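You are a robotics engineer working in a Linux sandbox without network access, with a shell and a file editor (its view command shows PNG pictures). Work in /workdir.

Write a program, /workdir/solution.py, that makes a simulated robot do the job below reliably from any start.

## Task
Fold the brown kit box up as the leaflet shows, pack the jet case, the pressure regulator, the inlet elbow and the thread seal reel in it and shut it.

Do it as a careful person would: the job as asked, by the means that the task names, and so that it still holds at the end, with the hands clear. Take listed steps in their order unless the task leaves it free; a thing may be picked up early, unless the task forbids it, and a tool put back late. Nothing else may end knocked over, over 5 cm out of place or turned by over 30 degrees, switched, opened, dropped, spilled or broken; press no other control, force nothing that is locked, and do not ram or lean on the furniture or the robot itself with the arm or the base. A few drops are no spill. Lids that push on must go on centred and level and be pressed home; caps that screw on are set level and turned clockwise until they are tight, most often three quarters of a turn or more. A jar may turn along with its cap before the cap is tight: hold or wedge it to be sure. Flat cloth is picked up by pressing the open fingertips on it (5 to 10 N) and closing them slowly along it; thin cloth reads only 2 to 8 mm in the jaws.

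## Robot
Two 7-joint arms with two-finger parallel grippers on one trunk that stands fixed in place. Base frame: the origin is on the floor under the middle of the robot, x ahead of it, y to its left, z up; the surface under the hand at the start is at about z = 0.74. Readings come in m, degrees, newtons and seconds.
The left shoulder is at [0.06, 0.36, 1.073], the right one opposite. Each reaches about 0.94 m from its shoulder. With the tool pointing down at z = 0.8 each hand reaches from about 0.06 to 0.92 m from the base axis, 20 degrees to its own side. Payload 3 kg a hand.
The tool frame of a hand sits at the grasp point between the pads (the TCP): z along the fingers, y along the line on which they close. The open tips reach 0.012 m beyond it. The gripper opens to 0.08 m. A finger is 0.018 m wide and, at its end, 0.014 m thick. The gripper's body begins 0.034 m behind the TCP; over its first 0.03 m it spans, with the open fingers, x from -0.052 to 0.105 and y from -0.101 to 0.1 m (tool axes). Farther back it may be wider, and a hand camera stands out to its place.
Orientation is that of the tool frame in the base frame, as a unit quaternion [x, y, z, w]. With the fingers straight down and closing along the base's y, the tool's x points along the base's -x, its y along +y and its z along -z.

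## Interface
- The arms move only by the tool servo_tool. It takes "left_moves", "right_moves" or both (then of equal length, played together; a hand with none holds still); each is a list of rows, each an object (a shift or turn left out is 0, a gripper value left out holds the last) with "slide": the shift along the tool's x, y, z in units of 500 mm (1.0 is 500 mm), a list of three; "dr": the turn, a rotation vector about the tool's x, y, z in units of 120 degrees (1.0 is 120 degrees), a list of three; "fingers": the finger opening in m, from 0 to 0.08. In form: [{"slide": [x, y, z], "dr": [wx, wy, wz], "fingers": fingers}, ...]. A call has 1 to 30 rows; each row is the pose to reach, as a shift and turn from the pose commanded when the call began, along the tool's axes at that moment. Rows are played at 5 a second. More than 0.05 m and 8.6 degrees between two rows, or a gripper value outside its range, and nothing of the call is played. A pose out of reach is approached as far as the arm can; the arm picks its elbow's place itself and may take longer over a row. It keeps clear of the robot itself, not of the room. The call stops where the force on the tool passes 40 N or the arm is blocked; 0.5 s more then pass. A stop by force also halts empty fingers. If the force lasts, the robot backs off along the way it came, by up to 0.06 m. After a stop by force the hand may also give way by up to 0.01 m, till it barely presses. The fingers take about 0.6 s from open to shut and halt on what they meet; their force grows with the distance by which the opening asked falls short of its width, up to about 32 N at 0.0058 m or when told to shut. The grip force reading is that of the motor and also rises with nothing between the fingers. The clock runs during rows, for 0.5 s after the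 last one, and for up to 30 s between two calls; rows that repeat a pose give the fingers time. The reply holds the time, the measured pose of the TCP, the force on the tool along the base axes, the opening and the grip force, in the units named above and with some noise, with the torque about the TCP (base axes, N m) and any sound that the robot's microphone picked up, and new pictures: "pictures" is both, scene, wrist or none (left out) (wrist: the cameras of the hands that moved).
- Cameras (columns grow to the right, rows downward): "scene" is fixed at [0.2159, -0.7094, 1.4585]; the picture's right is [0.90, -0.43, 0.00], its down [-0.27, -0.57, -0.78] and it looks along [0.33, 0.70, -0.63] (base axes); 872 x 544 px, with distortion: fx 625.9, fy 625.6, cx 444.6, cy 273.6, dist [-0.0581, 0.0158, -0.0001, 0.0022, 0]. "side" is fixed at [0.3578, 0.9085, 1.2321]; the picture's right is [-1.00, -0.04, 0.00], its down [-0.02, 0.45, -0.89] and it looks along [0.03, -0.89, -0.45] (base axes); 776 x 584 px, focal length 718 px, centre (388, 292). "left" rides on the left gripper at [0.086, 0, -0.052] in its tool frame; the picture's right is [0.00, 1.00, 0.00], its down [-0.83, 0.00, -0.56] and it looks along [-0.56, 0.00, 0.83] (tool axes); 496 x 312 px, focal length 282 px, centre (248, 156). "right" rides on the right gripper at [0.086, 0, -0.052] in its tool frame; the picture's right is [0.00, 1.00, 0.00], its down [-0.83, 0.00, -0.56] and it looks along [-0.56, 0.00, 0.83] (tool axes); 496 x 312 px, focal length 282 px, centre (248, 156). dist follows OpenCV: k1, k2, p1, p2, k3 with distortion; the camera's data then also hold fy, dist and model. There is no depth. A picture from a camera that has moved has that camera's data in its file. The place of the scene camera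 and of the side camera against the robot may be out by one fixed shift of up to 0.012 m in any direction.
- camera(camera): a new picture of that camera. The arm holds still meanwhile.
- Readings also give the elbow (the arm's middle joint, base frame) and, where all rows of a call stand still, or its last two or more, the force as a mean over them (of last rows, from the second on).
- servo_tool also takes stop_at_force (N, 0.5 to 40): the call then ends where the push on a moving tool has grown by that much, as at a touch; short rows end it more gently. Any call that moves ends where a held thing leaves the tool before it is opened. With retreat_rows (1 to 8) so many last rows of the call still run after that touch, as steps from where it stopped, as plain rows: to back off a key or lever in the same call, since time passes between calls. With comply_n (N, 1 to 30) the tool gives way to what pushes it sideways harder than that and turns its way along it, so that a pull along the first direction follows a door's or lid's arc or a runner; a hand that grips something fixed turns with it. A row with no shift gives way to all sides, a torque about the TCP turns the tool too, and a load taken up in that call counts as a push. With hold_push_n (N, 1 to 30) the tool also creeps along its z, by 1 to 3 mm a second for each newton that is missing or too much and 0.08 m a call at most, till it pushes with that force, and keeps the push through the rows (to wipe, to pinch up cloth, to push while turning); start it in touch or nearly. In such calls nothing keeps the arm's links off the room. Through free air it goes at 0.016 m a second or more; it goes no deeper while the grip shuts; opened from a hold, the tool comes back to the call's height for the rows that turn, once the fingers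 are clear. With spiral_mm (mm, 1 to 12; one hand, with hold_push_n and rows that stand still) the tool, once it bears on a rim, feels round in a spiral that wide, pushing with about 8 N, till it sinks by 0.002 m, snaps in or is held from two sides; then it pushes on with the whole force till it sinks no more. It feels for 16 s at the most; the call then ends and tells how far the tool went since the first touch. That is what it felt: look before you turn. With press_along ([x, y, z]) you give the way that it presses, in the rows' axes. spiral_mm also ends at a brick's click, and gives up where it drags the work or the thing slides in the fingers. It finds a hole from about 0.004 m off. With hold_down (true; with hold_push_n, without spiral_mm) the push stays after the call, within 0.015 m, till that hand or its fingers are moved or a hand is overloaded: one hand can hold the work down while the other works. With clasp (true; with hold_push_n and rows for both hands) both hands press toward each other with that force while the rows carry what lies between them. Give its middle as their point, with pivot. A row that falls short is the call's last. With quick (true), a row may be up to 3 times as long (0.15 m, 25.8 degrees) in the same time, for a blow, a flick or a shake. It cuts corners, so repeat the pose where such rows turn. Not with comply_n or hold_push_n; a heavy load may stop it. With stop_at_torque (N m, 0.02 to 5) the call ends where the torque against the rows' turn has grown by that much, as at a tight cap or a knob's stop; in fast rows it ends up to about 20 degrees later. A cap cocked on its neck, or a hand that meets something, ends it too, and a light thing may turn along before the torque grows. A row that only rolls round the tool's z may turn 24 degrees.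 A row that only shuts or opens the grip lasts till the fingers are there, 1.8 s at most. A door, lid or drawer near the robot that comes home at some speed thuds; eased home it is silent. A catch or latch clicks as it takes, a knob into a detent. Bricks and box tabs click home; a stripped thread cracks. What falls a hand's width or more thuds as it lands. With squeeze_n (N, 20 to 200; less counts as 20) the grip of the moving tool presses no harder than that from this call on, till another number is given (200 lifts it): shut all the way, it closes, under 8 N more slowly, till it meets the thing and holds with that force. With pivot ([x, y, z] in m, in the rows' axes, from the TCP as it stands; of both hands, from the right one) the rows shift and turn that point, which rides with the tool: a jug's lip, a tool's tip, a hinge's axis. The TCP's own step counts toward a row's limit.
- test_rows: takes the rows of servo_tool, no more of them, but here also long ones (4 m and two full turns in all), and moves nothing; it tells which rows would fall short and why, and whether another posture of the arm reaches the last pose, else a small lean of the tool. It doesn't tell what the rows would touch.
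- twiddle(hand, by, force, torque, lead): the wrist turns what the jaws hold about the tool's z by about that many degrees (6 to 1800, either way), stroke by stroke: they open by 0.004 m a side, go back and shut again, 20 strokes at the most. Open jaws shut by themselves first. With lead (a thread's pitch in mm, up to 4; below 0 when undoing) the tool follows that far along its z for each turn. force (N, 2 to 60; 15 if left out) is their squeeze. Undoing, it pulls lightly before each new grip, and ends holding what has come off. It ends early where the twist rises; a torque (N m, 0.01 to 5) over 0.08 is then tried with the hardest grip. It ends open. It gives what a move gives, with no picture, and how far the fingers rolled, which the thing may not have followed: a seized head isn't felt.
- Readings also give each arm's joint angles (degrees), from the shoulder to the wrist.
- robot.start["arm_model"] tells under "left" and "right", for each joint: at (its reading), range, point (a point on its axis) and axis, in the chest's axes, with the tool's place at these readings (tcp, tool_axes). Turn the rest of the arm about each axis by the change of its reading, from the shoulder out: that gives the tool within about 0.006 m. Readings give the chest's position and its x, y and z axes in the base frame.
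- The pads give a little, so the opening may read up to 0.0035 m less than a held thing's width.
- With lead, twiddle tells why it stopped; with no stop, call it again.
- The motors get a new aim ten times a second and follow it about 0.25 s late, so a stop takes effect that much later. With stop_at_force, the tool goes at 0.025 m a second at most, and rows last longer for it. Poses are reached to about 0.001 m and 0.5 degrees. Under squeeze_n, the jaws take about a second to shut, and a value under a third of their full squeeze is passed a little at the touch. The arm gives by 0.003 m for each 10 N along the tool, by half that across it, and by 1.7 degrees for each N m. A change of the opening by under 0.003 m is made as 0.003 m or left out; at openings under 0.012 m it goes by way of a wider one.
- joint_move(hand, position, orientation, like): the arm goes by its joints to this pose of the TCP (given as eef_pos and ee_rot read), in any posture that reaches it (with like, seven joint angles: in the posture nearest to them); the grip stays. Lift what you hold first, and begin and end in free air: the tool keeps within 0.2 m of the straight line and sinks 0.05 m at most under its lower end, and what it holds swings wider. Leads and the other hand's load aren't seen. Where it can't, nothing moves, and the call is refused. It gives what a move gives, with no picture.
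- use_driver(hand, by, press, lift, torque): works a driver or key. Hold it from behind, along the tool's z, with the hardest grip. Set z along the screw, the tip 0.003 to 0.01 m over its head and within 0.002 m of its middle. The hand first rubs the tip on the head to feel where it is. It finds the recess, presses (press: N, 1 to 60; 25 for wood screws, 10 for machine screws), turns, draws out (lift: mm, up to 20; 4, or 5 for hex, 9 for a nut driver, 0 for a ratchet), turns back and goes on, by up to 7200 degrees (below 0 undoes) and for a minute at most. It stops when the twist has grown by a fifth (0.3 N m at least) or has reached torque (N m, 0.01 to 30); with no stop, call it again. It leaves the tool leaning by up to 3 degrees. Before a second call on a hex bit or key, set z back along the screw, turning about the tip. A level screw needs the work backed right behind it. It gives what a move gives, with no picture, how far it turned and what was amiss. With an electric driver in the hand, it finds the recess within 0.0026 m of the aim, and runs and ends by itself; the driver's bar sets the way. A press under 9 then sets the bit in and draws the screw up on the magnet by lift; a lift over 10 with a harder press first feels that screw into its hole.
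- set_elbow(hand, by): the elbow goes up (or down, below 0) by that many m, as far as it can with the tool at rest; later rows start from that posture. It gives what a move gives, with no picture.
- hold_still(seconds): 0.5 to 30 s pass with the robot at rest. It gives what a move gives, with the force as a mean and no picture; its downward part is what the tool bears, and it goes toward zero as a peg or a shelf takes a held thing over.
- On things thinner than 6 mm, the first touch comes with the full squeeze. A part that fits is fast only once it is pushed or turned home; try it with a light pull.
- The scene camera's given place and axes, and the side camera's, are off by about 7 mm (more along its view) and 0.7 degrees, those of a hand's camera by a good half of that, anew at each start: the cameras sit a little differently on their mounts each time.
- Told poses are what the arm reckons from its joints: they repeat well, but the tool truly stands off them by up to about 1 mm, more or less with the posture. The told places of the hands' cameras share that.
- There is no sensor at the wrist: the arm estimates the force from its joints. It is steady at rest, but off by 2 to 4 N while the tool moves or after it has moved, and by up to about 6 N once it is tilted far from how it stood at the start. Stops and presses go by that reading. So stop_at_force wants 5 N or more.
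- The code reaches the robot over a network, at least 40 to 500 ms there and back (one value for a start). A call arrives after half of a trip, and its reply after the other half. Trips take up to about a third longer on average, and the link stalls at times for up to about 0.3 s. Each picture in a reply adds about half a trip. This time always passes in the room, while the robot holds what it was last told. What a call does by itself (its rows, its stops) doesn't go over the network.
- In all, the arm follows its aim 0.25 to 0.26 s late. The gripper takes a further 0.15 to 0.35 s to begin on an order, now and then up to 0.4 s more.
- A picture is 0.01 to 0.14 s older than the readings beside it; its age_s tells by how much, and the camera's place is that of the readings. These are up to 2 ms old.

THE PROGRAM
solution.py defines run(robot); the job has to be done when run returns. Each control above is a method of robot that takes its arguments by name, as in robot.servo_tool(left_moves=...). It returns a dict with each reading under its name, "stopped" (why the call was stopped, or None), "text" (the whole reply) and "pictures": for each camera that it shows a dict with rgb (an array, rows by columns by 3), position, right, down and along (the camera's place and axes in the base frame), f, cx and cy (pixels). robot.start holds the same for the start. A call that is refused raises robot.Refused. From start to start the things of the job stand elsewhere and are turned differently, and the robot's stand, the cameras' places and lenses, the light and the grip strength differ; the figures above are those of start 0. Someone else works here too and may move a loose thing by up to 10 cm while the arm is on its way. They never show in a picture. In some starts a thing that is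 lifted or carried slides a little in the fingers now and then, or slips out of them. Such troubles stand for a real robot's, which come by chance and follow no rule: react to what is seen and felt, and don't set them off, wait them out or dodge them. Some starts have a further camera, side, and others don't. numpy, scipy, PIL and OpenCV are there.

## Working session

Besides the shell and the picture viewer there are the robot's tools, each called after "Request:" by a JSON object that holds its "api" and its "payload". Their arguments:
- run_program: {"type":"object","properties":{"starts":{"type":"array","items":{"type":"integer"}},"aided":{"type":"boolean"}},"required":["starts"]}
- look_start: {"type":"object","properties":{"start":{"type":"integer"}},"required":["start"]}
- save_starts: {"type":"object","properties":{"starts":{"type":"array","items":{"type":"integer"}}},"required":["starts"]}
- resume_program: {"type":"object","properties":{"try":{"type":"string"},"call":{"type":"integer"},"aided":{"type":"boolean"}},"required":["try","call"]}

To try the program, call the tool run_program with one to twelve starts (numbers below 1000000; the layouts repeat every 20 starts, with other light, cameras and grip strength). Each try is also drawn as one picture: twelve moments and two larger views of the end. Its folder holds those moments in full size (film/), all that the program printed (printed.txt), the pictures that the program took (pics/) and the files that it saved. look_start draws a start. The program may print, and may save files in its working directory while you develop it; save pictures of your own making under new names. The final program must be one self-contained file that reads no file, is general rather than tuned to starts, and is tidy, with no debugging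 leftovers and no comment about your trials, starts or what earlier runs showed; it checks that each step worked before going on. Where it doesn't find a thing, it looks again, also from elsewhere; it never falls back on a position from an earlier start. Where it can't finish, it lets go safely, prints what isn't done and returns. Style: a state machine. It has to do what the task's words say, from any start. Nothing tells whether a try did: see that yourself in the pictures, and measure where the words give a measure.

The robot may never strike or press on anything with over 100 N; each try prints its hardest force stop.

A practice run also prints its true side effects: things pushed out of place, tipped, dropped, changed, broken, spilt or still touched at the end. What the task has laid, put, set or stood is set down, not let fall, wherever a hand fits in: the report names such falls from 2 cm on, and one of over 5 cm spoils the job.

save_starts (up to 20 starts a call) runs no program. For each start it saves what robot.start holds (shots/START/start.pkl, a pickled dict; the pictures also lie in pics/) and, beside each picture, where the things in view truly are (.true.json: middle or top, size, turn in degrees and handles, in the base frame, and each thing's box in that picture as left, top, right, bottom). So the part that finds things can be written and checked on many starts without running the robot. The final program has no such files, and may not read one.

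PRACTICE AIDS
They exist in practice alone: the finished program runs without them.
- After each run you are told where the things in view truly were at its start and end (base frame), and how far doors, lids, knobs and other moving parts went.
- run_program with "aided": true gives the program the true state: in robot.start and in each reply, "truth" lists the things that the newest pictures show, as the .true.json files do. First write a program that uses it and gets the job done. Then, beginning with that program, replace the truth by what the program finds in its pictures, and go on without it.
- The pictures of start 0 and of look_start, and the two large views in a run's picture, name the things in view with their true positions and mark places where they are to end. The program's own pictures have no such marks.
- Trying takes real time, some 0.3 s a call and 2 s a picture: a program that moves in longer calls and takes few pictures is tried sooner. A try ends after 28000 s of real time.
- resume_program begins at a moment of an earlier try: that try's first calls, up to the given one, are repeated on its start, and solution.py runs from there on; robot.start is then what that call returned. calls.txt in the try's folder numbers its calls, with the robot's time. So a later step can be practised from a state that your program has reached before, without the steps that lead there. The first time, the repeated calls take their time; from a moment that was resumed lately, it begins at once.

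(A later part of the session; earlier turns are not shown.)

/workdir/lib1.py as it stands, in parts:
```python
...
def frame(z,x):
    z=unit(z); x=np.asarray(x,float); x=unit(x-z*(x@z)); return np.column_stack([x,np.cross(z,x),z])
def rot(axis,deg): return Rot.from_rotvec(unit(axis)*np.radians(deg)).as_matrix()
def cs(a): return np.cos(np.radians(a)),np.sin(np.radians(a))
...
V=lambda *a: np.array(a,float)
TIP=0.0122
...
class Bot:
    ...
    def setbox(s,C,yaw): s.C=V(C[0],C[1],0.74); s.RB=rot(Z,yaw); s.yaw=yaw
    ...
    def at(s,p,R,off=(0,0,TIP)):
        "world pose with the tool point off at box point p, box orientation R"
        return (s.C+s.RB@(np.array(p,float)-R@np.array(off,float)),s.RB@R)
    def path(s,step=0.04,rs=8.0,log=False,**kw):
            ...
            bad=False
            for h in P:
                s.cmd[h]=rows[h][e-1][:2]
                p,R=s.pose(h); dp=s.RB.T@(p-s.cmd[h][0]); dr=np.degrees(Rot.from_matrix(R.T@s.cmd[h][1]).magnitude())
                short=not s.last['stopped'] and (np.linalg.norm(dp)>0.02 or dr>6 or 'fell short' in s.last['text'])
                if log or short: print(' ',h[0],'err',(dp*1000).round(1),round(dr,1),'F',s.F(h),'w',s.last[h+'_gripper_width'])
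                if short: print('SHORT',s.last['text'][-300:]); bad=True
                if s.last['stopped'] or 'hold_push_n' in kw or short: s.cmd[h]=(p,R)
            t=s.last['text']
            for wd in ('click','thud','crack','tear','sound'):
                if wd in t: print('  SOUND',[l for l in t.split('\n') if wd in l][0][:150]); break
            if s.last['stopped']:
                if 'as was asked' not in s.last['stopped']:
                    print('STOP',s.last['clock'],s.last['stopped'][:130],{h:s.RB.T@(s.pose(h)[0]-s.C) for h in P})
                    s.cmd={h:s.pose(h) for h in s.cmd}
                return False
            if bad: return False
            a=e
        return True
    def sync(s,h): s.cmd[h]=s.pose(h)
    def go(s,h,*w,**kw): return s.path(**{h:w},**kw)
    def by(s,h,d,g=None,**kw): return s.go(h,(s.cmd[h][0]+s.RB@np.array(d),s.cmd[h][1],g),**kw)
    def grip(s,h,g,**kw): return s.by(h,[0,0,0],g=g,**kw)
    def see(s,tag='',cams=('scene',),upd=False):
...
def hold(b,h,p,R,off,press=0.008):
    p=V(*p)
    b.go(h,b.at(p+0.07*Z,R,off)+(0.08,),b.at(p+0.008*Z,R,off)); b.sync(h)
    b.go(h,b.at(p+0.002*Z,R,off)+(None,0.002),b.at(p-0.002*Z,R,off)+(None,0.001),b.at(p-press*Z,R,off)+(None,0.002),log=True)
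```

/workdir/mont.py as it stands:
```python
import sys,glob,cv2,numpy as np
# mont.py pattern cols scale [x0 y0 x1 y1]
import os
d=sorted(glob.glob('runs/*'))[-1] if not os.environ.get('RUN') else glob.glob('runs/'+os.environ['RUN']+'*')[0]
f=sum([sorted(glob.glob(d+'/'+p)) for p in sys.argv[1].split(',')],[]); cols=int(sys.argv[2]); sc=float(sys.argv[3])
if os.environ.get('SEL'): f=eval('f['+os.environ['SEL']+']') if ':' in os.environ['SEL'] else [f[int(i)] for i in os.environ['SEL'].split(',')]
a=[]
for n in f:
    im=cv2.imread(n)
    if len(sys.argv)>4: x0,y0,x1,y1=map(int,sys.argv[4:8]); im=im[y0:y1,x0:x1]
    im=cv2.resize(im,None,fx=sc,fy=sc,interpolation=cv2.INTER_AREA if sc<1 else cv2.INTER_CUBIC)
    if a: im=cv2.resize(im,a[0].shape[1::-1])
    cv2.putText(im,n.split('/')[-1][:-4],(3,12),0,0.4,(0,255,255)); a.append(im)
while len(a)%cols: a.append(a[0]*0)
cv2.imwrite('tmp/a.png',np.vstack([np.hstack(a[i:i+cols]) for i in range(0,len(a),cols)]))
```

Request:
{"api": "resume_program", "payload": {"try": "018_start13", "call": 119, "aided": true}}

```text
start 13: the program ran to its end; ended at 208 s after 23 calls; force stops 0; side effects: none; picture: runs/021_start13/film.png
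truly, at the start (base frame, m): brown kit box middle [0.565, -0.047, 0.741], turned 10.0 degrees; jet case middle [0.357, -0.238, 0.75], turned 70.0 degrees; brown kit box inside top [0.565, -0.045, 0.742], turned 10.0 degrees; pressure regulator middle [0.691, -0.398, 0.751], turned 170.0 degrees; inlet elbow middle [0.355, 0.31, 0.75], turned 160.0 degrees; thread seal reel middle [0.546, 0.339, 0.749], turned 58.0 degrees; brown kit box left front ear middle [0.463, -0.171, 0.741], turned to -0.0 degrees (shut 90.0, open 0.0); brown kit box right lid wing middle [0.639, 0.175, 0.741], turned to 0.0 degrees (shut 90.0, open 0.0); brown kit box lid flap middle [0.513, 0.246, 0.741], turned to 0.0 degrees (shut 90.0, open 0.0); brown kit box wall top middle [0.588, -0.176, 0.741], turned to -0.0 degrees (shut 90.0, open 0.0); brown kit box front wall middle [0.583, -0.149, 0.741], turned to -0.0 degrees (shut 90.0, open 0.0); brown kit box inner wall middle [0.593, -0.204, 0.741], turned to -0.0 degrees (shut 90.0, open 0.0); brown kit box left side middle [0.445, -0.068, 0.741], turned to 0.0 degrees (shut 90.0, open 0.0); brown kit box lid middle [0.53, 0.153, 0.741], turned to 0.0 degrees (shut 90.0, open 0.0); brown kit box right back ear middle [0.666, 0.076, 0.741], turned to 0.0 degrees (shut 90.0, open 0.0); brown kit box back wall middle [0.547, 0.055, 0.741], turned to -0.0 degrees (shut 90.0, open 0.0)
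truly, at the end (base frame, m): brown kit box middle [0.554, -0.036, 0.741], turned 20.0 degrees; jet case middle [0.357, -0.238, 0.75], turned 70.0 degrees; brown kit box inside top [0.553, -0.034, 0.743], turned 20.0 degrees; pressure regulator middle [0.691, -0.398, 0.751], turned 170.0 degrees; inlet elbow middle [0.355, 0.31, 0.75], turned 160.0 degrees; thread seal reel middle [0.546, 0.339, 0.749], turned 58.0 degrees; brown kit box inner wall middle [0.584, -0.117, 0.796], turned to 54.4 degrees (shut 90.0, open 0.0); brown kit box wall top middle [0.592, -0.139, 0.783], turned to 51.4 degrees (shut 90.0, open 0.0); brown kit box back wall middle [0.518, 0.062, 0.741], turned to -0.0 degrees (shut 90.0, open 0.0); brown kit box front wall middle [0.586, -0.124, 0.761], turned to 50.2 degrees (shut 90.0, open 0.0); brown kit box left back ear middle [0.463, 0.014, 0.766], turned to 85.1 degrees (shut 90.0, open 0.0); brown kit box right back ear middle [0.592, 0.061, 0.766], turned to 84.2 degrees (shut 90.0, open 0.0); brown kit box right front ear middle [0.643, -0.084, 0.766], turned to 87.6 degrees (shut 90.0, open 0.0); brown kit box left front ear middle [0.517, -0.13, 0.766], turned to 87.4 degrees (shut 90.0, open 0.0); brown kit box lid middle [0.485, 0.155, 0.741], turned to 0.0 degrees (shut 90.0, open 0.0); brown kit box right side middle [0.644, -0.003, 0.767], turned to 90.1 degrees (shut 90.0, open 0.0)
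truly, parts that move: brown kit box left front ear turns from 90 (shut) to 0 (open) degrees: -0 at the start, -0 to 91.1 on the way, 87.4 at the end; brown kit box right lid wing turns from 90 (shut) to 0 (open) degrees: 0 at the start, 0 to 0.2 on the way, 0.2 at the end; brown kit box lid flap turns from 90 (shut) to 0 (open) degrees: 0 at the start, 0 to 0 on the way, 0 at the end; brown kit box wall top turns from 90 (shut) to 0 (open) degrees: -0 at the start, -0 to 99.5 on the way, 51.4 at the end; brown kit box front wall turns from 90 (shut) to 0 (open) degrees: -0 at the start, -0 to 90.5 on the way, 50.2 at the end; brown kit box inner wall turns from 90 (shut) to 0 (open) degrees: -0 at the start, -0 to 101.8 on the way, 54.4 at the end; brown kit box left side turns from 90 (shut) to 0 (open) degrees: 0 at the start, 0 to 90.3 on the way, 90.2 at the end; brown kit box lid turns from 90 (shut) to 0 (open) degrees: 0 at the start, 0 to 0.6 on the way, 0 at the end
#1 start t174 ([0.554, -0.036, 0.741], 20.0, 0) LFE=86 RFE=84 WT=1
  l err [-0.  -0.4  8.6] 0.3 F [-3.1  1.4 23.6] w 0.0796
  r err [-0.3 -1.4  0.9] 0.3 F [-2.5 -4.2  5.7] w 0.08
  r err [-0.7 -2.   0.1] 0.3 F [ 1.4 -4.2  3.1] w 0.08
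#8 lift t187 ([0.554, -0.036, 0.741], 20.0, 0) FW=33 IW=12 LBE=85 LFE=86 RBE=84 RFE=84 WT=13
  r err [-0.8 -0.5  0.5] 0.4 F [ 0.6 -1.6  4.2] w 0.08
#10 push t190 ([0.554, -0.036, 0.741], 20.0, 0) FW=47 IW=14 LBE=85 LFE=86 RBE=84 RFE=85 RS=87 WT=72
#12 rel t192 ([0.554, -0.036, 0.741], 20.0, 0) IW=3 LBE=85 LS=82 RBE=84 RS=87 WT=34
  r err [-0.3  1.6  1.4] 0.8 F [-0.4  2.8  4.5] w 0.0246
#15 v6 t200 ([0.554, -0.036, 0.741], 20.0, 0) FW=90 IW=55 LBE=85 LFE=91 LID=1 LS=90 RBE=84 RFE=91 WT=100
  r err [-0.3  1.1  1.5] 1.2 F [-3.   1.   5.3] w 0.0109
#19 v7 t203 ([0.554, -0.036, 0.741], 20.0, 0) FW=90 IW=102 LBE=85 LFE=90 LS=90 RBE=84 RFE=90 WT=72
#23 end t208 ([0.554, -0.036, 0.741], 20.0, 0) FW=50 IW=54 LBE=85 LFE=87 RBE=84 RFE=88 RS=90 WT=51
```

```bash
cd /workdir && cat > f4.py <<'EOF'
DOWN=frame(-Z,-X)
def run(robot):
    b=Bot(robot); b.see('start',('right',),upd=True); h='right'; b.setbox((0.554,-0.036),20)
    def Q(y,z,t,w,st=0.008): return b.at((0,y,z),rot(X,t)@DOWN,(0,-w/2,TIP))+(w,st)
    def s(t):
        b.r.hold_still(seconds=0.5); b.n+=1; b.grip(h,0.0,log=True); b.see(t,('right',)); print(b.last['right_grip_force'])
    b.go(h,Q(-0.081,0.012,0,0.024))
    b.go(h,Q(-0.080,0.012,0,0.012)[:2]+(0.0,)); s('low')
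    b.by(h,[0,-0.004,0]); s('pull')
    b.by(h,[0,-0.004,0]); s('pull2')
    b.by(h,[0,0.008,0]); s('back')
    b.by(h,[0,0,-0.004]); s('down')
    b.grip(h,0.03); b.by(h,[0,0,0.07]); b.by('left',[0,0,0.07]); b.see('end',('right','scene'))
EOF
cat lib1.py f4.py > solution.py
```

```text
(no output)
```

Request:
{"api": "resume_program", "payload": {"try": "021_start13", "call": 134, "aided": true}}

```text
start 13: the program ran to its end; ended at 219 s after 27 calls; force stops 0; side effects: none; picture: runs/022_start13/film.png
truly, at the start (base frame, m): brown kit box middle [0.565, -0.047, 0.741], turned 10.0 degrees; jet case middle [0.357, -0.238, 0.75], turned 70.0 degrees; brown kit box inside top [0.565, -0.045, 0.742], turned 10.0 degrees; pressure regulator middle [0.691, -0.398, 0.751], turned 170.0 degrees; inlet elbow middle [0.355, 0.31, 0.75], turned 160.0 degrees; thread seal reel middle [0.546, 0.339, 0.749], turned 58.0 degrees; brown kit box left front ear middle [0.463, -0.171, 0.741], turned to -0.0 degrees (shut 90.0, open 0.0); brown kit box right lid wing middle [0.639, 0.175, 0.741], turned to 0.0 degrees (shut 90.0, open 0.0); brown kit box lid flap middle [0.513, 0.246, 0.741], turned to 0.0 degrees (shut 90.0, open 0.0); brown kit box wall top middle [0.588, -0.176, 0.741], turned to -0.0 degrees (shut 90.0, open 0.0); brown kit box front wall middle [0.583, -0.149, 0.741], turned to -0.0 degrees (shut 90.0, open 0.0); brown kit box inner wall middle [0.593, -0.204, 0.741], turned to -0.0 degrees (shut 90.0, open 0.0); brown kit box left side middle [0.445, -0.068, 0.741], turned to 0.0 degrees (shut 90.0, open 0.0); brown kit box lid middle [0.53, 0.153, 0.741], turned to 0.0 degrees (shut 90.0, open 0.0); brown kit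 box right back ear middle [0.666, 0.076, 0.741], turned to 0.0 degrees (shut 90.0, open 0.0); brown kit box back wall middle [0.547, 0.055, 0.741], turned to -0.0 degrees (shut 90.0, open 0.0)
truly, at the end (base frame, m): brown kit box middle [0.554, -0.036, 0.741], turned 20.0 degrees; jet case middle [0.357, -0.238, 0.75], turned 70.0 degrees; brown kit box inside top [0.554, -0.035, 0.743], turned 20.0 degrees; pressure regulator middle [0.691, -0.398, 0.751], turned 170.0 degrees; inlet elbow middle [0.355, 0.31, 0.75], turned 160.0 degrees; thread seal reel middle [0.546, 0.339, 0.749], turned 58.0 degrees; brown kit box wall top middle [0.58, -0.107, 0.793], turned to 71.2 degrees (shut 90.0, open 0.0); brown kit box inner wall middle [0.579, -0.104, 0.769], turned to 107.2 degrees (shut 90.0, open 0.0); brown kit box front wall middle [0.581, -0.11, 0.767], turned to 89.7 degrees (shut 90.0, open 0.0); brown kit box back wall middle [0.519, 0.061, 0.741], turned to -0.0 degrees (shut 90.0, open 0.0); brown kit box left front ear middle [0.517, -0.13, 0.766], turned to 89.6 degrees (shut 90.0, open 0.0); brown kit box right front ear middle [0.643, -0.084, 0.766], turned to 89.6 degrees (shut 90.0, open 0.0); brown kit box left back ear middle [0.463, 0.013, 0.766], turned to 85.2 degrees (shut 90.0, open 0.0); brown kit box right back ear middle [0.592, 0.06, 0.766], turned to 84.3 degrees (shut 90.0, open 0.0); brown kit box lid middle [0.485, 0.154, 0.741], turned to 0.0 degrees (shut 90.0, open 0.0); brown kit box left side middle [0.464, -0.069, 0.767], turned to 90.0 degrees (shut 90.0, open 0.0)
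truly, parts that move: brown kit box left front ear turns from 90 (shut) to 0 (open) degrees: -0 at the start, -0 to 91.1 on the way, 89.6 at the end; brown kit box right lid wing turns from 90 (shut) to 0 (open) degrees: 0 at the start, 0 to 0.2 on the way, 0.2 at the end; brown kit box lid flap turns from 90 (shut) to 0 (open) degrees: 0 at the start, 0 to 0 on the way, 0 at the end; brown kit box wall top turns from 90 (shut) to 0 (open) degrees: -0 at the start, -0 to 99.5 on the way, 71.2 at the end; brown kit box front wall turns from 90 (shut) to 0 (open) degrees: -0 at the start, -0 to 90.5 on the way, 89.7 at the end; brown kit box inner wall turns from 90 (shut) to 0 (open) degrees: -0 at the start, -0 to 108.8 on the way, 107.2 at the end; brown kit box left side turns from 90 (shut) to 0 (open) degrees: 0 at the start, 0 to 90.3 on the way, 90 at the end; brown kit box lid turns from 90 (shut) to 0 (open) degrees: 0 at the start, 0 to 0.7 on the way, 0 at the end
#1 start t200 ([0.554, -0.036, 0.741], 20.0, 0) FW=90 IW=55 LBE=85 LFE=91 LID=1 LS=90 RBE=84 RFE=91 WT=100
  r err [ 0.3 -1.   2.8] 0.4 F [-1.4  1.1 11.4] w 0.0074
#6 low t204 ([0.555, -0.036, 0.741], 20.0, 0) FW=90 IW=108 LBE=85 LFE=90 LID=1 LS=90 RBE=84 RFE=90 WT=72
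29.3
  r err [0.3 2.9 2.7] 0.3 F [-1.9  8.9 10.5] w 0.0074
#10 pull t206 ([0.555, -0.036, 0.741], 20.0, 0) FW=90 IW=108 LBE=85 LFE=90 LID=1 LS=90 RBE=84 RFE=90 WT=72
29.3
  r err [0.2 6.  2.8] 0.3 F [-2.2 14.6 10.9] w 0.0074
#14 pull2 t209 ([0.555, -0.037, 0.741], 20.0, 0) FW=90 IW=108 LBE=85 LFE=90 LID=1 LS=90 RBE=84 RFE=90 WT=73
29.2
  r err [ 0.3 -1.8  2.7] 0.3 F [-1.5 -0.6  8.7] w 0.0074
#18 back t212 ([0.555, -0.037, 0.741], 20.0, 0) FW=90 IW=107 LBE=85 LFE=90 LID=1 LS=90 RBE=84 RFE=90 WT=73
28.4
  r err [ 0.4 -1.7  6.6] 0.4 F [-6.1 -1.3 18.6] w 0.0074
#22 down t215 ([0.555, -0.037, 0.741], 20.0, 0) FW=90 IW=107 LBE=85 LFE=90 LID=1 LS=90 RBE=84 RFE=90 WT=74
29.1
#27 end t219 ([0.554, -0.036, 0.741], 20.0, 0) FW=90 IW=107 LBE=85 LFE=90 LS=90 RBE=84 RFE=90 WT=71
```

```bash
cd /workdir && python3 - <<'EOF'
s=open('f4.py').read()
a=s.index("    def s(t)")
s=s[:a]+'''    def snd(r): print('   txt',[l for l in r['text'].split('\\n') if not l.startswith(('left_','right_','chest','clock'))],[k for k in r if not k.startswith(('left_','right_'))])
    b.go(h,Q(-0.081,0.012,0,0.024))
    b.go(h,Q(-0.080,0.012,0,0.012)[:2]+(0.0,)); snd(b.last)
    snd(b.r.hold_still(seconds=1.0))
    b.grip(h,0.03); snd(b.last); b.by(h,[0,0,0.07]); b.by('left',[0,0,0.07]); b.go('left',b.at((0,0.3,0.15),DOWN))
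    for x in (0.05,-0.05):
        b.go(h,b.at((x,-0.075,0.075),frame(-Z,Y))+(0.08,)); b.see('end',('right',))
    b.go(h,b.at((0,-0.075,0.12),frame(-Z,Y))+(0.08,)); b.see('end',('right',))
'''
open('f4.py','w').write(s)
EOF
cat lib1.py f4.py > solution.py
```

```text
(no output)
```

Request:
{"api": "resume_program", "payload": {"try": "021_start13", "call": 134, "aided": true}}

```text
start 13: the program ran to its end; ended at 216 s after 14 calls; force stops 0; side effects: none; picture: runs/023_start13/film.png
truly, at the start (base frame, m): brown kit box middle [0.565, -0.047, 0.741], turned 10.0 degrees; jet case middle [0.357, -0.238, 0.75], turned 70.0 degrees; brown kit box inside top [0.565, -0.045, 0.742], turned 10.0 degrees; pressure regulator middle [0.691, -0.398, 0.751], turned 170.0 degrees; inlet elbow middle [0.355, 0.31, 0.75], turned 160.0 degrees; thread seal reel middle [0.546, 0.339, 0.749], turned 58.0 degrees; brown kit box left front ear middle [0.463, -0.171, 0.741], turned to -0.0 degrees (shut 90.0, open 0.0); brown kit box right lid wing middle [0.639, 0.175, 0.741], turned to 0.0 degrees (shut 90.0, open 0.0); brown kit box lid flap middle [0.513, 0.246, 0.741], turned to 0.0 degrees (shut 90.0, open 0.0); brown kit box wall top middle [0.588, -0.176, 0.741], turned to -0.0 degrees (shut 90.0, open 0.0); brown kit box front wall middle [0.583, -0.149, 0.741], turned to -0.0 degrees (shut 90.0, open 0.0); brown kit box inner wall middle [0.593, -0.204, 0.741], turned to -0.0 degrees (shut 90.0, open 0.0); brown kit box left side middle [0.445, -0.068, 0.741], turned to 0.0 degrees (shut 90.0, open 0.0); brown kit box lid middle [0.53, 0.153, 0.741], turned to 0.0 degrees (shut 90.0, open 0.0); brown kit box right back ear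 middle [0.666, 0.076, 0.741], turned to 0.0 degrees (shut 90.0, open 0.0); brown kit box back wall middle [0.547, 0.055, 0.741], turned to -0.0 degrees (shut 90.0, open 0.0)
truly, at the end (base frame, m): brown kit box middle [0.554, -0.036, 0.741], turned 20.0 degrees; jet case middle [0.357, -0.238, 0.75], turned 70.0 degrees; pressure regulator middle [0.691, -0.398, 0.751], turned 170.0 degrees; inlet elbow middle [0.355, 0.31, 0.75], turned 160.0 degrees; thread seal reel middle [0.546, 0.339, 0.749], turned 58.0 degrees; brown kit box wall top middle [0.58, -0.107, 0.793], turned to 71.3 degrees (shut 90.0, open 0.0); brown kit box inner wall middle [0.579, -0.104, 0.769], turned to 107.1 degrees (shut 90.0, open 0.0); brown kit box front wall middle [0.581, -0.11, 0.767], turned to 89.7 degrees (shut 90.0, open 0.0); brown kit box lid flap middle [0.453, 0.243, 0.741], turned to 0.0 degrees (shut 90.0, open 0.0); brown kit box right side middle [0.645, -0.003, 0.767], turned to 88.7 degrees (shut 90.0, open 0.0); brown kit box left side middle [0.463, -0.069, 0.767], turned to 88.7 degrees (shut 90.0, open 0.0); brown kit box lid middle [0.485, 0.154, 0.741], turned to 0.0 degrees (shut 90.0, open 0.0); brown kit box right back ear middle [0.593, 0.061, 0.767], turned to 84.1 degrees (shut 90.0, open 0.0); brown kit box left back ear middle [0.463, 0.013, 0.767], turned to 85.1 degrees (shut 90.0, open 0.0); brown kit box left lid wing middle [0.379, 0.119, 0.741], turned to 0.2 degrees (shut 90.0, open 0.0); brown kit box right lid wing middle [0.589, 0.196, 0.741], turned to 0.4 degrees (shut 90.0, open 0.0)
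truly, parts that move: brown kit box left front ear turns from 90 (shut) to 0 (open) degrees: -0 at the start, -0 to 89.6 on the way, 89.6 at the end; brown kit box right lid wing turns from 90 (shut) to 0 (open) degrees: 0 at the start, 0 to 0.4 on the way, 0.4 at the end; brown kit box lid flap turns from 90 (shut) to 0 (open) degrees: 0 at the start, 0 to 0 on the way, 0 at the end; brown kit box wall top turns from 90 (shut) to 0 (open) degrees: -0 at the start, -0 to 99.5 on the way, 71.3 at the end; brown kit box front wall turns from 90 (shut) to 0 (open) degrees: -0 at the start, -0 to 90.5 on the way, 89.7 at the end; brown kit box inner wall turns from 90 (shut) to 0 (open) degrees: -0 at the start, -0 to 107.2 on the way, 107.1 at the end; brown kit box left side turns from 90 (shut) to 0 (open) degrees: 0 at the start, 0 to 90.3 on the way, 88.7 at the end; brown kit box lid turns from 90 (shut) to 0 (open) degrees: 0 at the start, 0 to 1 on the way, 0 at the end
#1 start t200 ([0.554, -0.036, 0.741], 20.0, 0) FW=90 IW=55 LBE=85 LID=1 LS=90 RBE=84 RS=90 WT=100
   txt ["right joints allow a turn about the tool's z of: [140.0, -250.0]"] ['stopped', 'text', 'clock', "right joints allow a turn about the tool's z of", 'chest position', 'chest axes', 'truth', 'pictures']
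   txt [] ['stopped', 'text', 'clock', 'chest position', 'chest axes', 'truth', 'pictures']
   txt ["right joints allow a turn about the tool's z of: [140.0, -250.0]"] ['stopped', 'text', 'clock', "right joints allow a turn about the tool's z of", 'chest position', 'chest axes', 'truth', 'pictures']
#9 end t214 ([0.554, -0.036, 0.741], 20.0, 0) FW=90 IW=107 LBE=85 LS=89 RBE=84 RFE=90 RS=89 WT=71
#11 end t215 ([0.554, -0.036, 0.741], 20.0, 0) FW=90 IW=107 LBE=85 LFE=90 LS=89 RBE=84 RS=89 WT=71
#13 end t216 ([0.554, -0.036, 0.741], 20.0, 0) FW=90 IW=107 LBE=85 LS=89 RBE=84 RS=89 WT=71
```

```bash
cd /workdir; SEL=1:4 python3 mont.py 'pics/*right.png' 2 1.6
```

```text
(no output)
```

View /workdir/tmp/a.png

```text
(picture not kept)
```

```bash
cd /workdir
python3 - <<'EOF'
s=open('lib1.py').read()
a=s.index("            t=s.last['text']"); e=s.index("            if s.last['stopped']:\n                if 'as was")
s=s[:a]+"            s.snd(s.last)\n"+s[e:]
s=s.replace("    def sync(s,h)","""    def snd(s,r):
        L=[l for l in r['text'].split('\\n') if not l.startswith(('left','right','chest','clock','stopped'))]
        if L: print('  TXT',str(L)[:200])
    def wait(s,t): s.last=s.r.hold_still(seconds=t); s.n+=1; s.snd(s.last)
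    def sync(s,h)""")
open('lib1.py','w').write(s)
EOF
cat > f4.py <<'EOF'
DOWN=frame(-Z,-X)
def run(robot):
    b=Bot(robot); h='right'; b.setbox((0.554,-0.036),20)
    def Q(y,z,t,w,st=0.008): return b.at((0,y,z),rot(X,t)@DOWN,(0,-w/2,TIP))+(w,st)
    def s(t):
        b.wait(0.5); b.grip(h,0.0,log=True); b.see(t,('right',))
    b.go(h,Q(-0.081,0.014,0,0.024))
    b.go(h,Q(-0.080,0.014,0,0.012)[:2]+(0.0,)); s('low')
    b.go(h,Q(-0.081,0.015,-5,0.008)[:2]+(0.0,)); s('tilt')
    b.go(h,Q(-0.083,0.016,-10,0.008)[:2]+(0.0,)); s('tilt2')
    b.by(h,[0,0,-0.005]); s('down')
    b.grip(h,0.03); b.by(h,[0,0,0.07]); b.see('end',('right',))
    b.go(h,b.at((0,-0.075,0.07),DOWN)+(0.0,)); b.go(h,b.at((0,-0.075,0.057),DOWN)+(0.0,0.004),b.at((0,-0.075,0.044),DOWN)+(0.0,0.001),log=True); b.see('press',('right',))
    b.by(h,[0,0,0.04]); b.see('end',('right',))
EOF
cat lib1.py f4.py > solution.py
```

```text
(no output)
```

Request:
{"api": "resume_program", "payload": {"try": "021_start13", "call": 134, "aided": true}}

```text
start 13: the program ran to its end; ended at 222 s after 25 calls; force stops 0; side effects: kit box back is still touched; picture: runs/024_start13/film.png
truly, at the start (base frame, m): brown kit box middle [0.565, -0.047, 0.741], turned 10.0 degrees; jet case middle [0.357, -0.238, 0.75], turned 70.0 degrees; brown kit box inside top [0.565, -0.045, 0.742], turned 10.0 degrees; pressure regulator middle [0.691, -0.398, 0.751], turned 170.0 degrees; inlet elbow middle [0.355, 0.31, 0.75], turned 160.0 degrees; thread seal reel middle [0.546, 0.339, 0.749], turned 58.0 degrees; brown kit box left front ear middle [0.463, -0.171, 0.741], turned to -0.0 degrees (shut 90.0, open 0.0); brown kit box right lid wing middle [0.639, 0.175, 0.741], turned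 to 0.0 degrees (shut 90.0, open 0.0); brown kit box lid flap middle [0.513, 0.246, 0.741], turned to 0.0 degrees (shut 90.0, open 0.0); brown kit box wall top middle [0.588, -0.176, 0.741], turned to -0.0 degrees (shut 90.0, open 0.0); brown kit box front wall middle [0.583, -0.149, 0.741], turned to -0.0 degrees (shut 90.0, open 0.0); brown kit box inner wall middle [0.593, -0.204, 0.741], turned to -0.0 degrees (shut 90.0, open 0.0); brown kit box left side middle [0.445, -0.068, 0.741], turned to 0.0 degrees (shut 90.0, open 0.0); brown kit box lid middle [0.53, 0.153, 0.741], turned to 0.0 degrees (shut 90.0, open 0.0); brown kit box right back ear middle [0.666, 0.076, 0.741], turned to 0.0 degrees (shut 90.0, open 0.0); brown kit box back wall middle [0.547, 0.055, 0.741], turned to -0.0 degrees (shut 90.0, open 0.0)
truly, at the end (base frame, m): brown kit box middle [0.555, -0.036, 0.741], turned 20.0 degrees; jet case middle [0.357, -0.238, 0.75], turned 70.0 degrees; brown kit box inside top [0.554, -0.035, 0.742], turned 20.0 degrees; pressure regulator middle [0.691, -0.398, 0.751], turned 170.0 degrees; inlet elbow middle [0.355, 0.31, 0.75], turned 160.0 degrees; thread seal reel middle [0.546, 0.339, 0.749], turned 58.0 degrees; brown kit box back wall middle [0.519, 0.061, 0.741], turned to -0.1 degrees (shut 90.0, open 0.0); brown kit box wall top middle [0.581, -0.107, 0.792], turned to 87.8 degrees (shut 90.0, open 0.0); brown kit box inner wall middle [0.58, -0.104, 0.767], turned to 91.4 degrees (shut 90.0, open 0.0); brown kit box front wall middle [0.582, -0.11, 0.767], turned to 89.4 degrees (shut 90.0, open 0.0); brown kit box lid middle [0.485, 0.154, 0.742], turned to 0.6 degrees (shut 90.0, open 0.0); brown kit box left back ear middle [0.464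, 0.013, 0.766], turned to 85.2 degrees (shut 90.0, open 0.0); brown kit box right back ear middle [0.592, 0.061, 0.766], turned to 84.3 degrees (shut 90.0, open 0.0); brown kit box left lid wing middle [0.379, 0.119, 0.742], turned to 0.2 degrees (shut 90.0, open 0.0); brown kit box left side middle [0.465, -0.069, 0.767], turned to 90.2 degrees (shut 90.0, open 0.0); brown kit box right lid wing middle [0.589, 0.196, 0.742], turned to 0.2 degrees (shut 90.0, open 0.0)
truly, parts that move: brown kit box left front ear turns from 90 (shut) to 0 (open) degrees: -0 at the start, -0 to -0 on the way, -0 at the end; brown kit box right lid wing turns from 90 (shut) to 0 (open) degrees: 0 at the start, 0 to 0.2 on the way, 0.2 at the end; brown kit box lid flap turns from 90 (shut) to 0 (open) degrees: 0 at the start, 0 to 0 on the way, 0 at the end; brown kit box wall top turns from 90 (shut) to 0 (open) degrees: -0 at the start, -0 to 99.5 on the way, 87.8 at the end; brown kit box front wall turns from 90 (shut) to 0 (open) degrees: -0 at the start, -0 to 90.5 on the way, 89.4 at the end; brown kit box inner wall turns from 90 (shut) to 0 (open) degrees: -0 at the start, -0 to 108.5 on the way, 91.4 at the end; brown kit box left side turns from 90 (shut) to 0 (open) degrees: 0 at the start, 0 to 90.3 on the way, 90.2 at the end; brown kit box lid turns from 90 (shut) to 0 (open) degrees: 0 at the start, 0 to 0.7 on the way, 0.6 at the end
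  r err [ 0.2 -0.9  2.6] 0.1 F [-2.   0.8 10.4] w 0.0074
#5 low t204 ([0.555, -0.036, 0.741], 20.0, 0) FW=90 IW=108 LBE=85 LID=1 LS=90 RBE=84 RS=90 WT=72
  r err [0.3 1.3 1.7] 0.5 F [-2.4  4.4  9. ] w 0.0082
#9 tilt t206 ([0.555, -0.036, 0.741], 20.0, 0) FW=90 IW=103 LBE=85 LID=1 LS=90 RBE=84 RS=90 WT=77
  TXT ['heard: click, click']
  r err [0.3 2.6 0.8] 0.8 F [1.2 8.1 3.4] w 0.0097
#13 tilt2 t209 ([0.555, -0.036, 0.741], 20.0, 0) FW=90 IW=98 LBE=85 LID=1 LS=90 RBE=84 RS=90 WT=83
  r err [0.4 2.5 5.7] 0.6 F [-5.7  7.3 17.5] w 0.0097
#17 down t212 ([0.555, -0.036, 0.741], 20.0, 0) FW=90 IW=98 LBE=85 LID=1 LS=90 RBE=84 RS=90 WT=83
#20 end t215 ([0.555, -0.036, 0.741], 20.0, 0) FW=90 IW=97 LBE=85 LID=1 LS=90 RBE=84 RS=90 WT=82
  r err [ 0.2 -1.1  9.4] 0.4 F [-13.    1.2  26.5] w 0.0
#23 press t221 ([0.555, -0.036, 0.741], 20.0, 0) FW=90 IW=92 LBE=85 LID=1 LS=90 RBE=84 RS=90 WT=88
#25 end t222 ([0.555, -0.036, 0.741], 20.0, 0) FW=89 IW=91 LBE=85 LID=1 LS=90 RBE=84 WT=88
```

```bash
cd /workdir
tail -1 runs/024_start13/calls.txt; cat > f5.py <<'EOF'
DOWN=frame(-Z,-X)
def lift(b,h,hinge,out,L,cam,name,w=0.08,a1=50):
    hinge=V(*hinge); out=V(*out)
    R=rot(np.cross(Z,out),np.degrees(0.0025/w))@frame(-Z,cam)
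    sg=np.sign(R[:,1]@out); off=(0,w/2*sg,TIP)
    P=lambda u,z,st=0.04: b.at(hinge+out*u+Z*(z+0.0005),R,off)+(w,st)
    r=L-0.005
    b.go(h,P(L+0.007,0.09),P(L+0.007,0.01)); b.sync(h)
    for k in range(3):
        b.go(h,P(L+0.007,0.003,0.01),P(L+0.007,-0.001,0.001),P(r+0.001,-0.001,0.002),*[P(r*cs(a)[0],r*cs(a)[1],0.01) for a in np.linspace(0,a1,int(a1/5)+1)],log=True)
        A=b.see('s',(h,))
        if A.get(name,0)>30: break
        b.go(h,P(L+0.007,0.04))
    return P
def over(b,h,P,L,zs):
    rp=L-0.011
    b.go(h,P(0.54*L,0.62*L,0.008),P(0.001,rp,0.008),*[P(rp*cs(a)[0]+0.001*cs(a)[1],0.001+rp*cs(a)[1]-0.001*cs(a)[0],0.008) for a in np.linspace(90,155,6)],log=True)
    b.see('155',(h,))
    for z in zs:
        b.go(h,P(-rp,z,0.002),log=True); b.see(z,(h,))
    b.wait(1.0)
    b.go(h,*[P((rp+0.003)*cs(a)[0]+0.002,0.004+(rp+0.003)*cs(a)[1],0.015) for a in np.linspace(165,65,6)],P(0.02,0.09)); b.see('rel',(h,))
def run(robot):
    b=Bot(robot); b.setbox((0.555,-0.036),20)
    b.by('left',[0,0,0.08])
    RL=rot(X,-40)@frame(-Z,-Y); RR=rot(X,40)@frame(-Z,Y)
    for sx in (1,-1):
        hold(b,'left',(0,0.295,0.002),RL,(-0.0088,0,TIP),0.009)
        if sx>0: b.go('right',b.at((0,0.1,0.12),frame(-Z,-Y)))
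        P=lift(b,'right',(0.0917*sx,0.195,0),(sx,0,0),0.043,-Y,'RW' if sx>0 else 'LW')
        over(b,'right',P,0.043,(0.012,) if sx>0 else (0.009,0.005,0.001))
        b.by('left',[0,0,0.02]); b.see('done',('scene',),upd=True)
    b.by('left',[0,0,0.08])
    b.go('right',b.at((0,0.1,0.15),DOWN)); b.go('left',b.at((0,0.35,0.15),DOWN)); b.see('wings',('scene','side'),upd=True)
EOF
cat lib1.py f5.py > solution.py
```

```text
159 221.6 s camera
```

Request:
{"api": "resume_program", "payload": {"try": "024_start13", "call": 159, "aided": true}}

```text
start 13: the program ran to its end; ended at 284 s after 42 calls; force stops 0; side effects: none; picture: runs/025_start13/film.png
truly, at the start (base frame, m): brown kit box middle [0.565, -0.047, 0.741], turned 10.0 degrees; jet case middle [0.357, -0.238, 0.75], turned 70.0 degrees; brown kit box inside top [0.565, -0.045, 0.742], turned 10.0 degrees; pressure regulator middle [0.691, -0.398, 0.751], turned 170.0 degrees; inlet elbow middle [0.355, 0.31, 0.75], turned 160.0 degrees; thread seal reel middle [0.546, 0.339, 0.749], turned 58.0 degrees; brown kit box left front ear middle [0.463, -0.171, 0.741], turned to -0.0 degrees (shut 90.0, open 0.0); brown kit box right lid wing middle [0.639, 0.175, 0.741], turned to 0.0 degrees (shut 90.0, open 0.0); brown kit box lid flap middle [0.513, 0.246, 0.741], turned to 0.0 degrees (shut 90.0, open 0.0); brown kit box wall top middle [0.588, -0.176, 0.741], turned to -0.0 degrees (shut 90.0, open 0.0); brown kit box front wall middle [0.583, -0.149, 0.741], turned to -0.0 degrees (shut 90.0, open 0.0); brown kit box inner wall middle [0.593, -0.204, 0.741], turned to -0.0 degrees (shut 90.0, open 0.0); brown kit box left side middle [0.445, -0.068, 0.741], turned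 to 0.0 degrees (shut 90.0, open 0.0); brown kit box lid middle [0.53, 0.153, 0.741], turned to 0.0 degrees (shut 90.0, open 0.0); brown kit box right back ear middle [0.666, 0.076, 0.741], turned to 0.0 degrees (shut 90.0, open 0.0); brown kit box back wall middle [0.547, 0.055, 0.741], turned to -0.0 degrees (shut 90.0, open 0.0)
truly, at the end (base frame, m): brown kit box middle [0.559, -0.032, 0.741], turned 21.0 degrees; jet case middle [0.357, -0.238, 0.75], turned 70.0 degrees; brown kit box inside top [0.558, -0.031, 0.742], turned 21.0 degrees; pressure regulator middle [0.691, -0.398, 0.751], turned 170.0 degrees; inlet elbow middle [0.355, 0.31, 0.75], turned 160.0 degrees; thread seal reel middle [0.546, 0.339, 0.749], turned 58.0 degrees; brown kit box right back ear middle [0.596, 0.065, 0.766], turned to 84.2 degrees (shut 90.0, open 0.0); brown kit box left back ear middle [0.467, 0.016, 0.766], turned to 85.1 degrees (shut 90.0, open 0.0); brown kit box back wall middle [0.522, 0.065, 0.741], turned to 0.0 degrees (shut 90.0, open 0.0); brown kit box lid flap middle [0.454, 0.246, 0.741], turned to 0.0 degrees (shut 90.0, open 0.0); brown kit box lid middle [0.487, 0.157, 0.741], turned to -0.0 degrees (shut 90.0, open 0.0); brown kit box left side middle [0.469, -0.066, 0.767], turned to 90.1 degrees (shut 90.0, open 0.0); brown kit box right side middle [0.649, 0.002, 0.767], turned to 90.1 degrees (shut 90.0, open 0.0); brown kit box left lid wing middle [0.402, 0.129, 0.761], turned to 98.3 degrees (shut 90.0, open 0.0); brown kit box right lid wing middle [0.573, 0.193, 0.761], turned to 89.4 degrees (shut 90.0, open 0.0); brown kit box wall top middle [0.586, -0.103, 0.792], turned to 87.7 degrees (shut 90.0, open 0.0)
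truly, parts that move: brown kit box left front ear turns from 90 (shut) to 0 (open) degrees: -0 at the start, -0 to -0 on the way, -0 at the end; brown kit box right lid wing turns from 90 (shut) to 0 (open) degrees: 0 at the start, 0 to 160.9 on the way, 89.4 at the end; brown kit box lid flap turns from 90 (shut) to 0 (open) degrees: 0 at the start, 0 to 1 on the way, 0 at the end; brown kit box wall top turns from 90 (shut) to 0 (open) degrees: -0 at the start, -0 to 99.5 on the way, 87.7 at the end; brown kit box front wall turns from 90 (shut) to 0 (open) degrees: -0 at the start, -0 to 90.5 on the way, 89.4 at the end; brown kit box inner wall turns from 90 (shut) to 0 (open) degrees: -0 at the start, -0 to 108.5 on the way, 91.4 at the end; brown kit box left side turns from 90 (shut) to 0 (open) degrees: 0 at the start, 0 to 90.3 on the way, 90.1 at the end; brown kit box lid turns from 90 (shut) to 0 (open) degrees: 0 at the start, -1.6 to 0.7 on the way, -0 at the end
  l err [ 0.4 -0.3  9.2] 0.3 F [-4.9  2.2 29.5] w 0.0796
  r err [-0.5  0.4 -0.1] 0.2 F [-0.9  1.2  0.9] w 0.08
#7 s t238 ([0.552, -0.037, 0.741], 20.0, 0) IW=91 LBE=85 LS=90 RBE=84 RS=90 RW=13
  r err [ 0.4  0.5 -1.3] 0.1 F [ 1.2  0.5 -1.6] w 0.08
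#10 s t245 ([0.552, -0.037, 0.742], 20.0, 1) FL=1 IW=91 LBE=85 LID=-2 LS=90 RBE=84 RS=90 RW=54
  r err [0.9 0.8 1.4] 0.4 F [0.4 0.1 5.3] w 0.08
#12 155 t248 ([0.552, -0.037, 0.741], 20.0, 0) IW=91 LBE=85 LS=90 RBE=84 RS=90 RW=152
  r err [0.8 0.7 0.4] 0.2 F [2.2 0.6 3.7] w 0.08
#14 0.012 t249 ([0.552, -0.037, 0.741], 20.0, 0) IW=91 LBE=85 LS=90 RBE=84 RS=90 RW=161
#17 rel t253 ([0.552, -0.037, 0.741], 20.0, 0) LBE=85 LS=90 RBE=84 RS=90 RW=89 WT=88
#19 done t254 ([0.553, -0.036, 0.741], 20.0, 0) LBE=85 LS=90 RBE=84 RS=90 RW=89 WT=88
  l err [0.3 0.1 9.2] 0.5 F [-6.2 -0.4 34.1] w 0.0796
  r err [-3.1 -0.4  0.5] 1.0 F [-11.8  -2.5   7.3] w 0.08
#24 s t265 ([0.557, -0.034, 0.741], 20.0, 0) FW=89 LBE=85 LS=90 LW=44 RBE=84 RS=90 RW=89 WT=88
  r err [-0.3  0.2 -0.1] 0.3 F [-3.1 -0.3  5.7] w 0.08
#26 155 t268 ([0.56, -0.032, 0.741], 21.0, 0) FW=89 LBE=85 LS=90 LW=150 RBE=84 RS=90 RW=89 WT=88
  r err [-0.7 -0.  -0. ] 0.2 F [-2.9  0.1  6.4] w 0.08
#28 0.009 t269 ([0.56, -0.032, 0.741], 21.0, 0) FW=89 LBE=85 LS=90 LW=166 RBE=84 RS=90 RW=89 WT=88
  r err [ 0.4 -0.   1. ] 0.1 F [-1.5 -0.4  7.8] w 0.08
#30 0.005 t270 ([0.56, -0.032, 0.741], 21.0, 0) FW=89 LBE=85 LS=90 LW=172 RBE=84 RS=90 RW=89 WT=88
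  r err [ 0.5 -0.   4.4] 0.4 F [-4.5 -2.3 14.4] w 0.08
#32 0.001 t272 ([0.56, -0.032, 0.741], 21.0, 0) FW=89 LBE=85 LS=90 LW=172 RBE=84 RS=90 RW=89 WT=88
#35 rel t275 ([0.56, -0.032, 0.741], 21.0, 0) LBE=85 LS=90 LW=98 RBE=84 RS=90 RW=89 WT=88
#37 done t276 ([0.559, -0.032, 0.741], 21.0, 0) LBE=85 LS=90 LW=98 RBE=84 RS=90 RW=89 WT=88
#42 wings t283 ([0.559, -0.032, 0.741], 21.0, 0) LBE=85 LS=90 LW=98 RBE=84 RS=90 RW=89 WT=88
```

```bash
cd /workdir
python3 - <<'EOF'
s=open('f5.py').read()
s=s[:s.index('def run(')]+'''def run(robot):
    b=Bot(robot); b.setbox((0.559,-0.032),21)
    RR=rot(X,40)@frame(-Z,Y); off=(-0.0088,0,TIP)
    b.go('right',b.at((0,0.12,0.13),RR))
    hold(b,'right',(-0.01,0.155,0.002),RR,off,0.009)
    P=lift(b,'left',(0.05,0.2762,0),(0,1,0),0.043,-X,'FL',0.06)
    b.go('left',P(0.023,0.027,0.008),P(0.008,0.031,0.008),log=True); b.see('80',('left',)); b.wait(1)
    b.go('left',P(0.045,0.02,0.02))
    b.by('right',[0,0,0.08]); b.go('right',b.at((0,-0.075,0.12),RR,off))
    hold(b,'right',(0,-0.076,0.054),RR,off,0.008)
    over(b,'left',P,0.043,(0.008,0.004))
    b.see('flap',('scene','side'),upd=True)
'''
open('f6.py','w').write(s)
EOF
cat lib1.py f6.py > solution.py
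```

```text
(no output)
```

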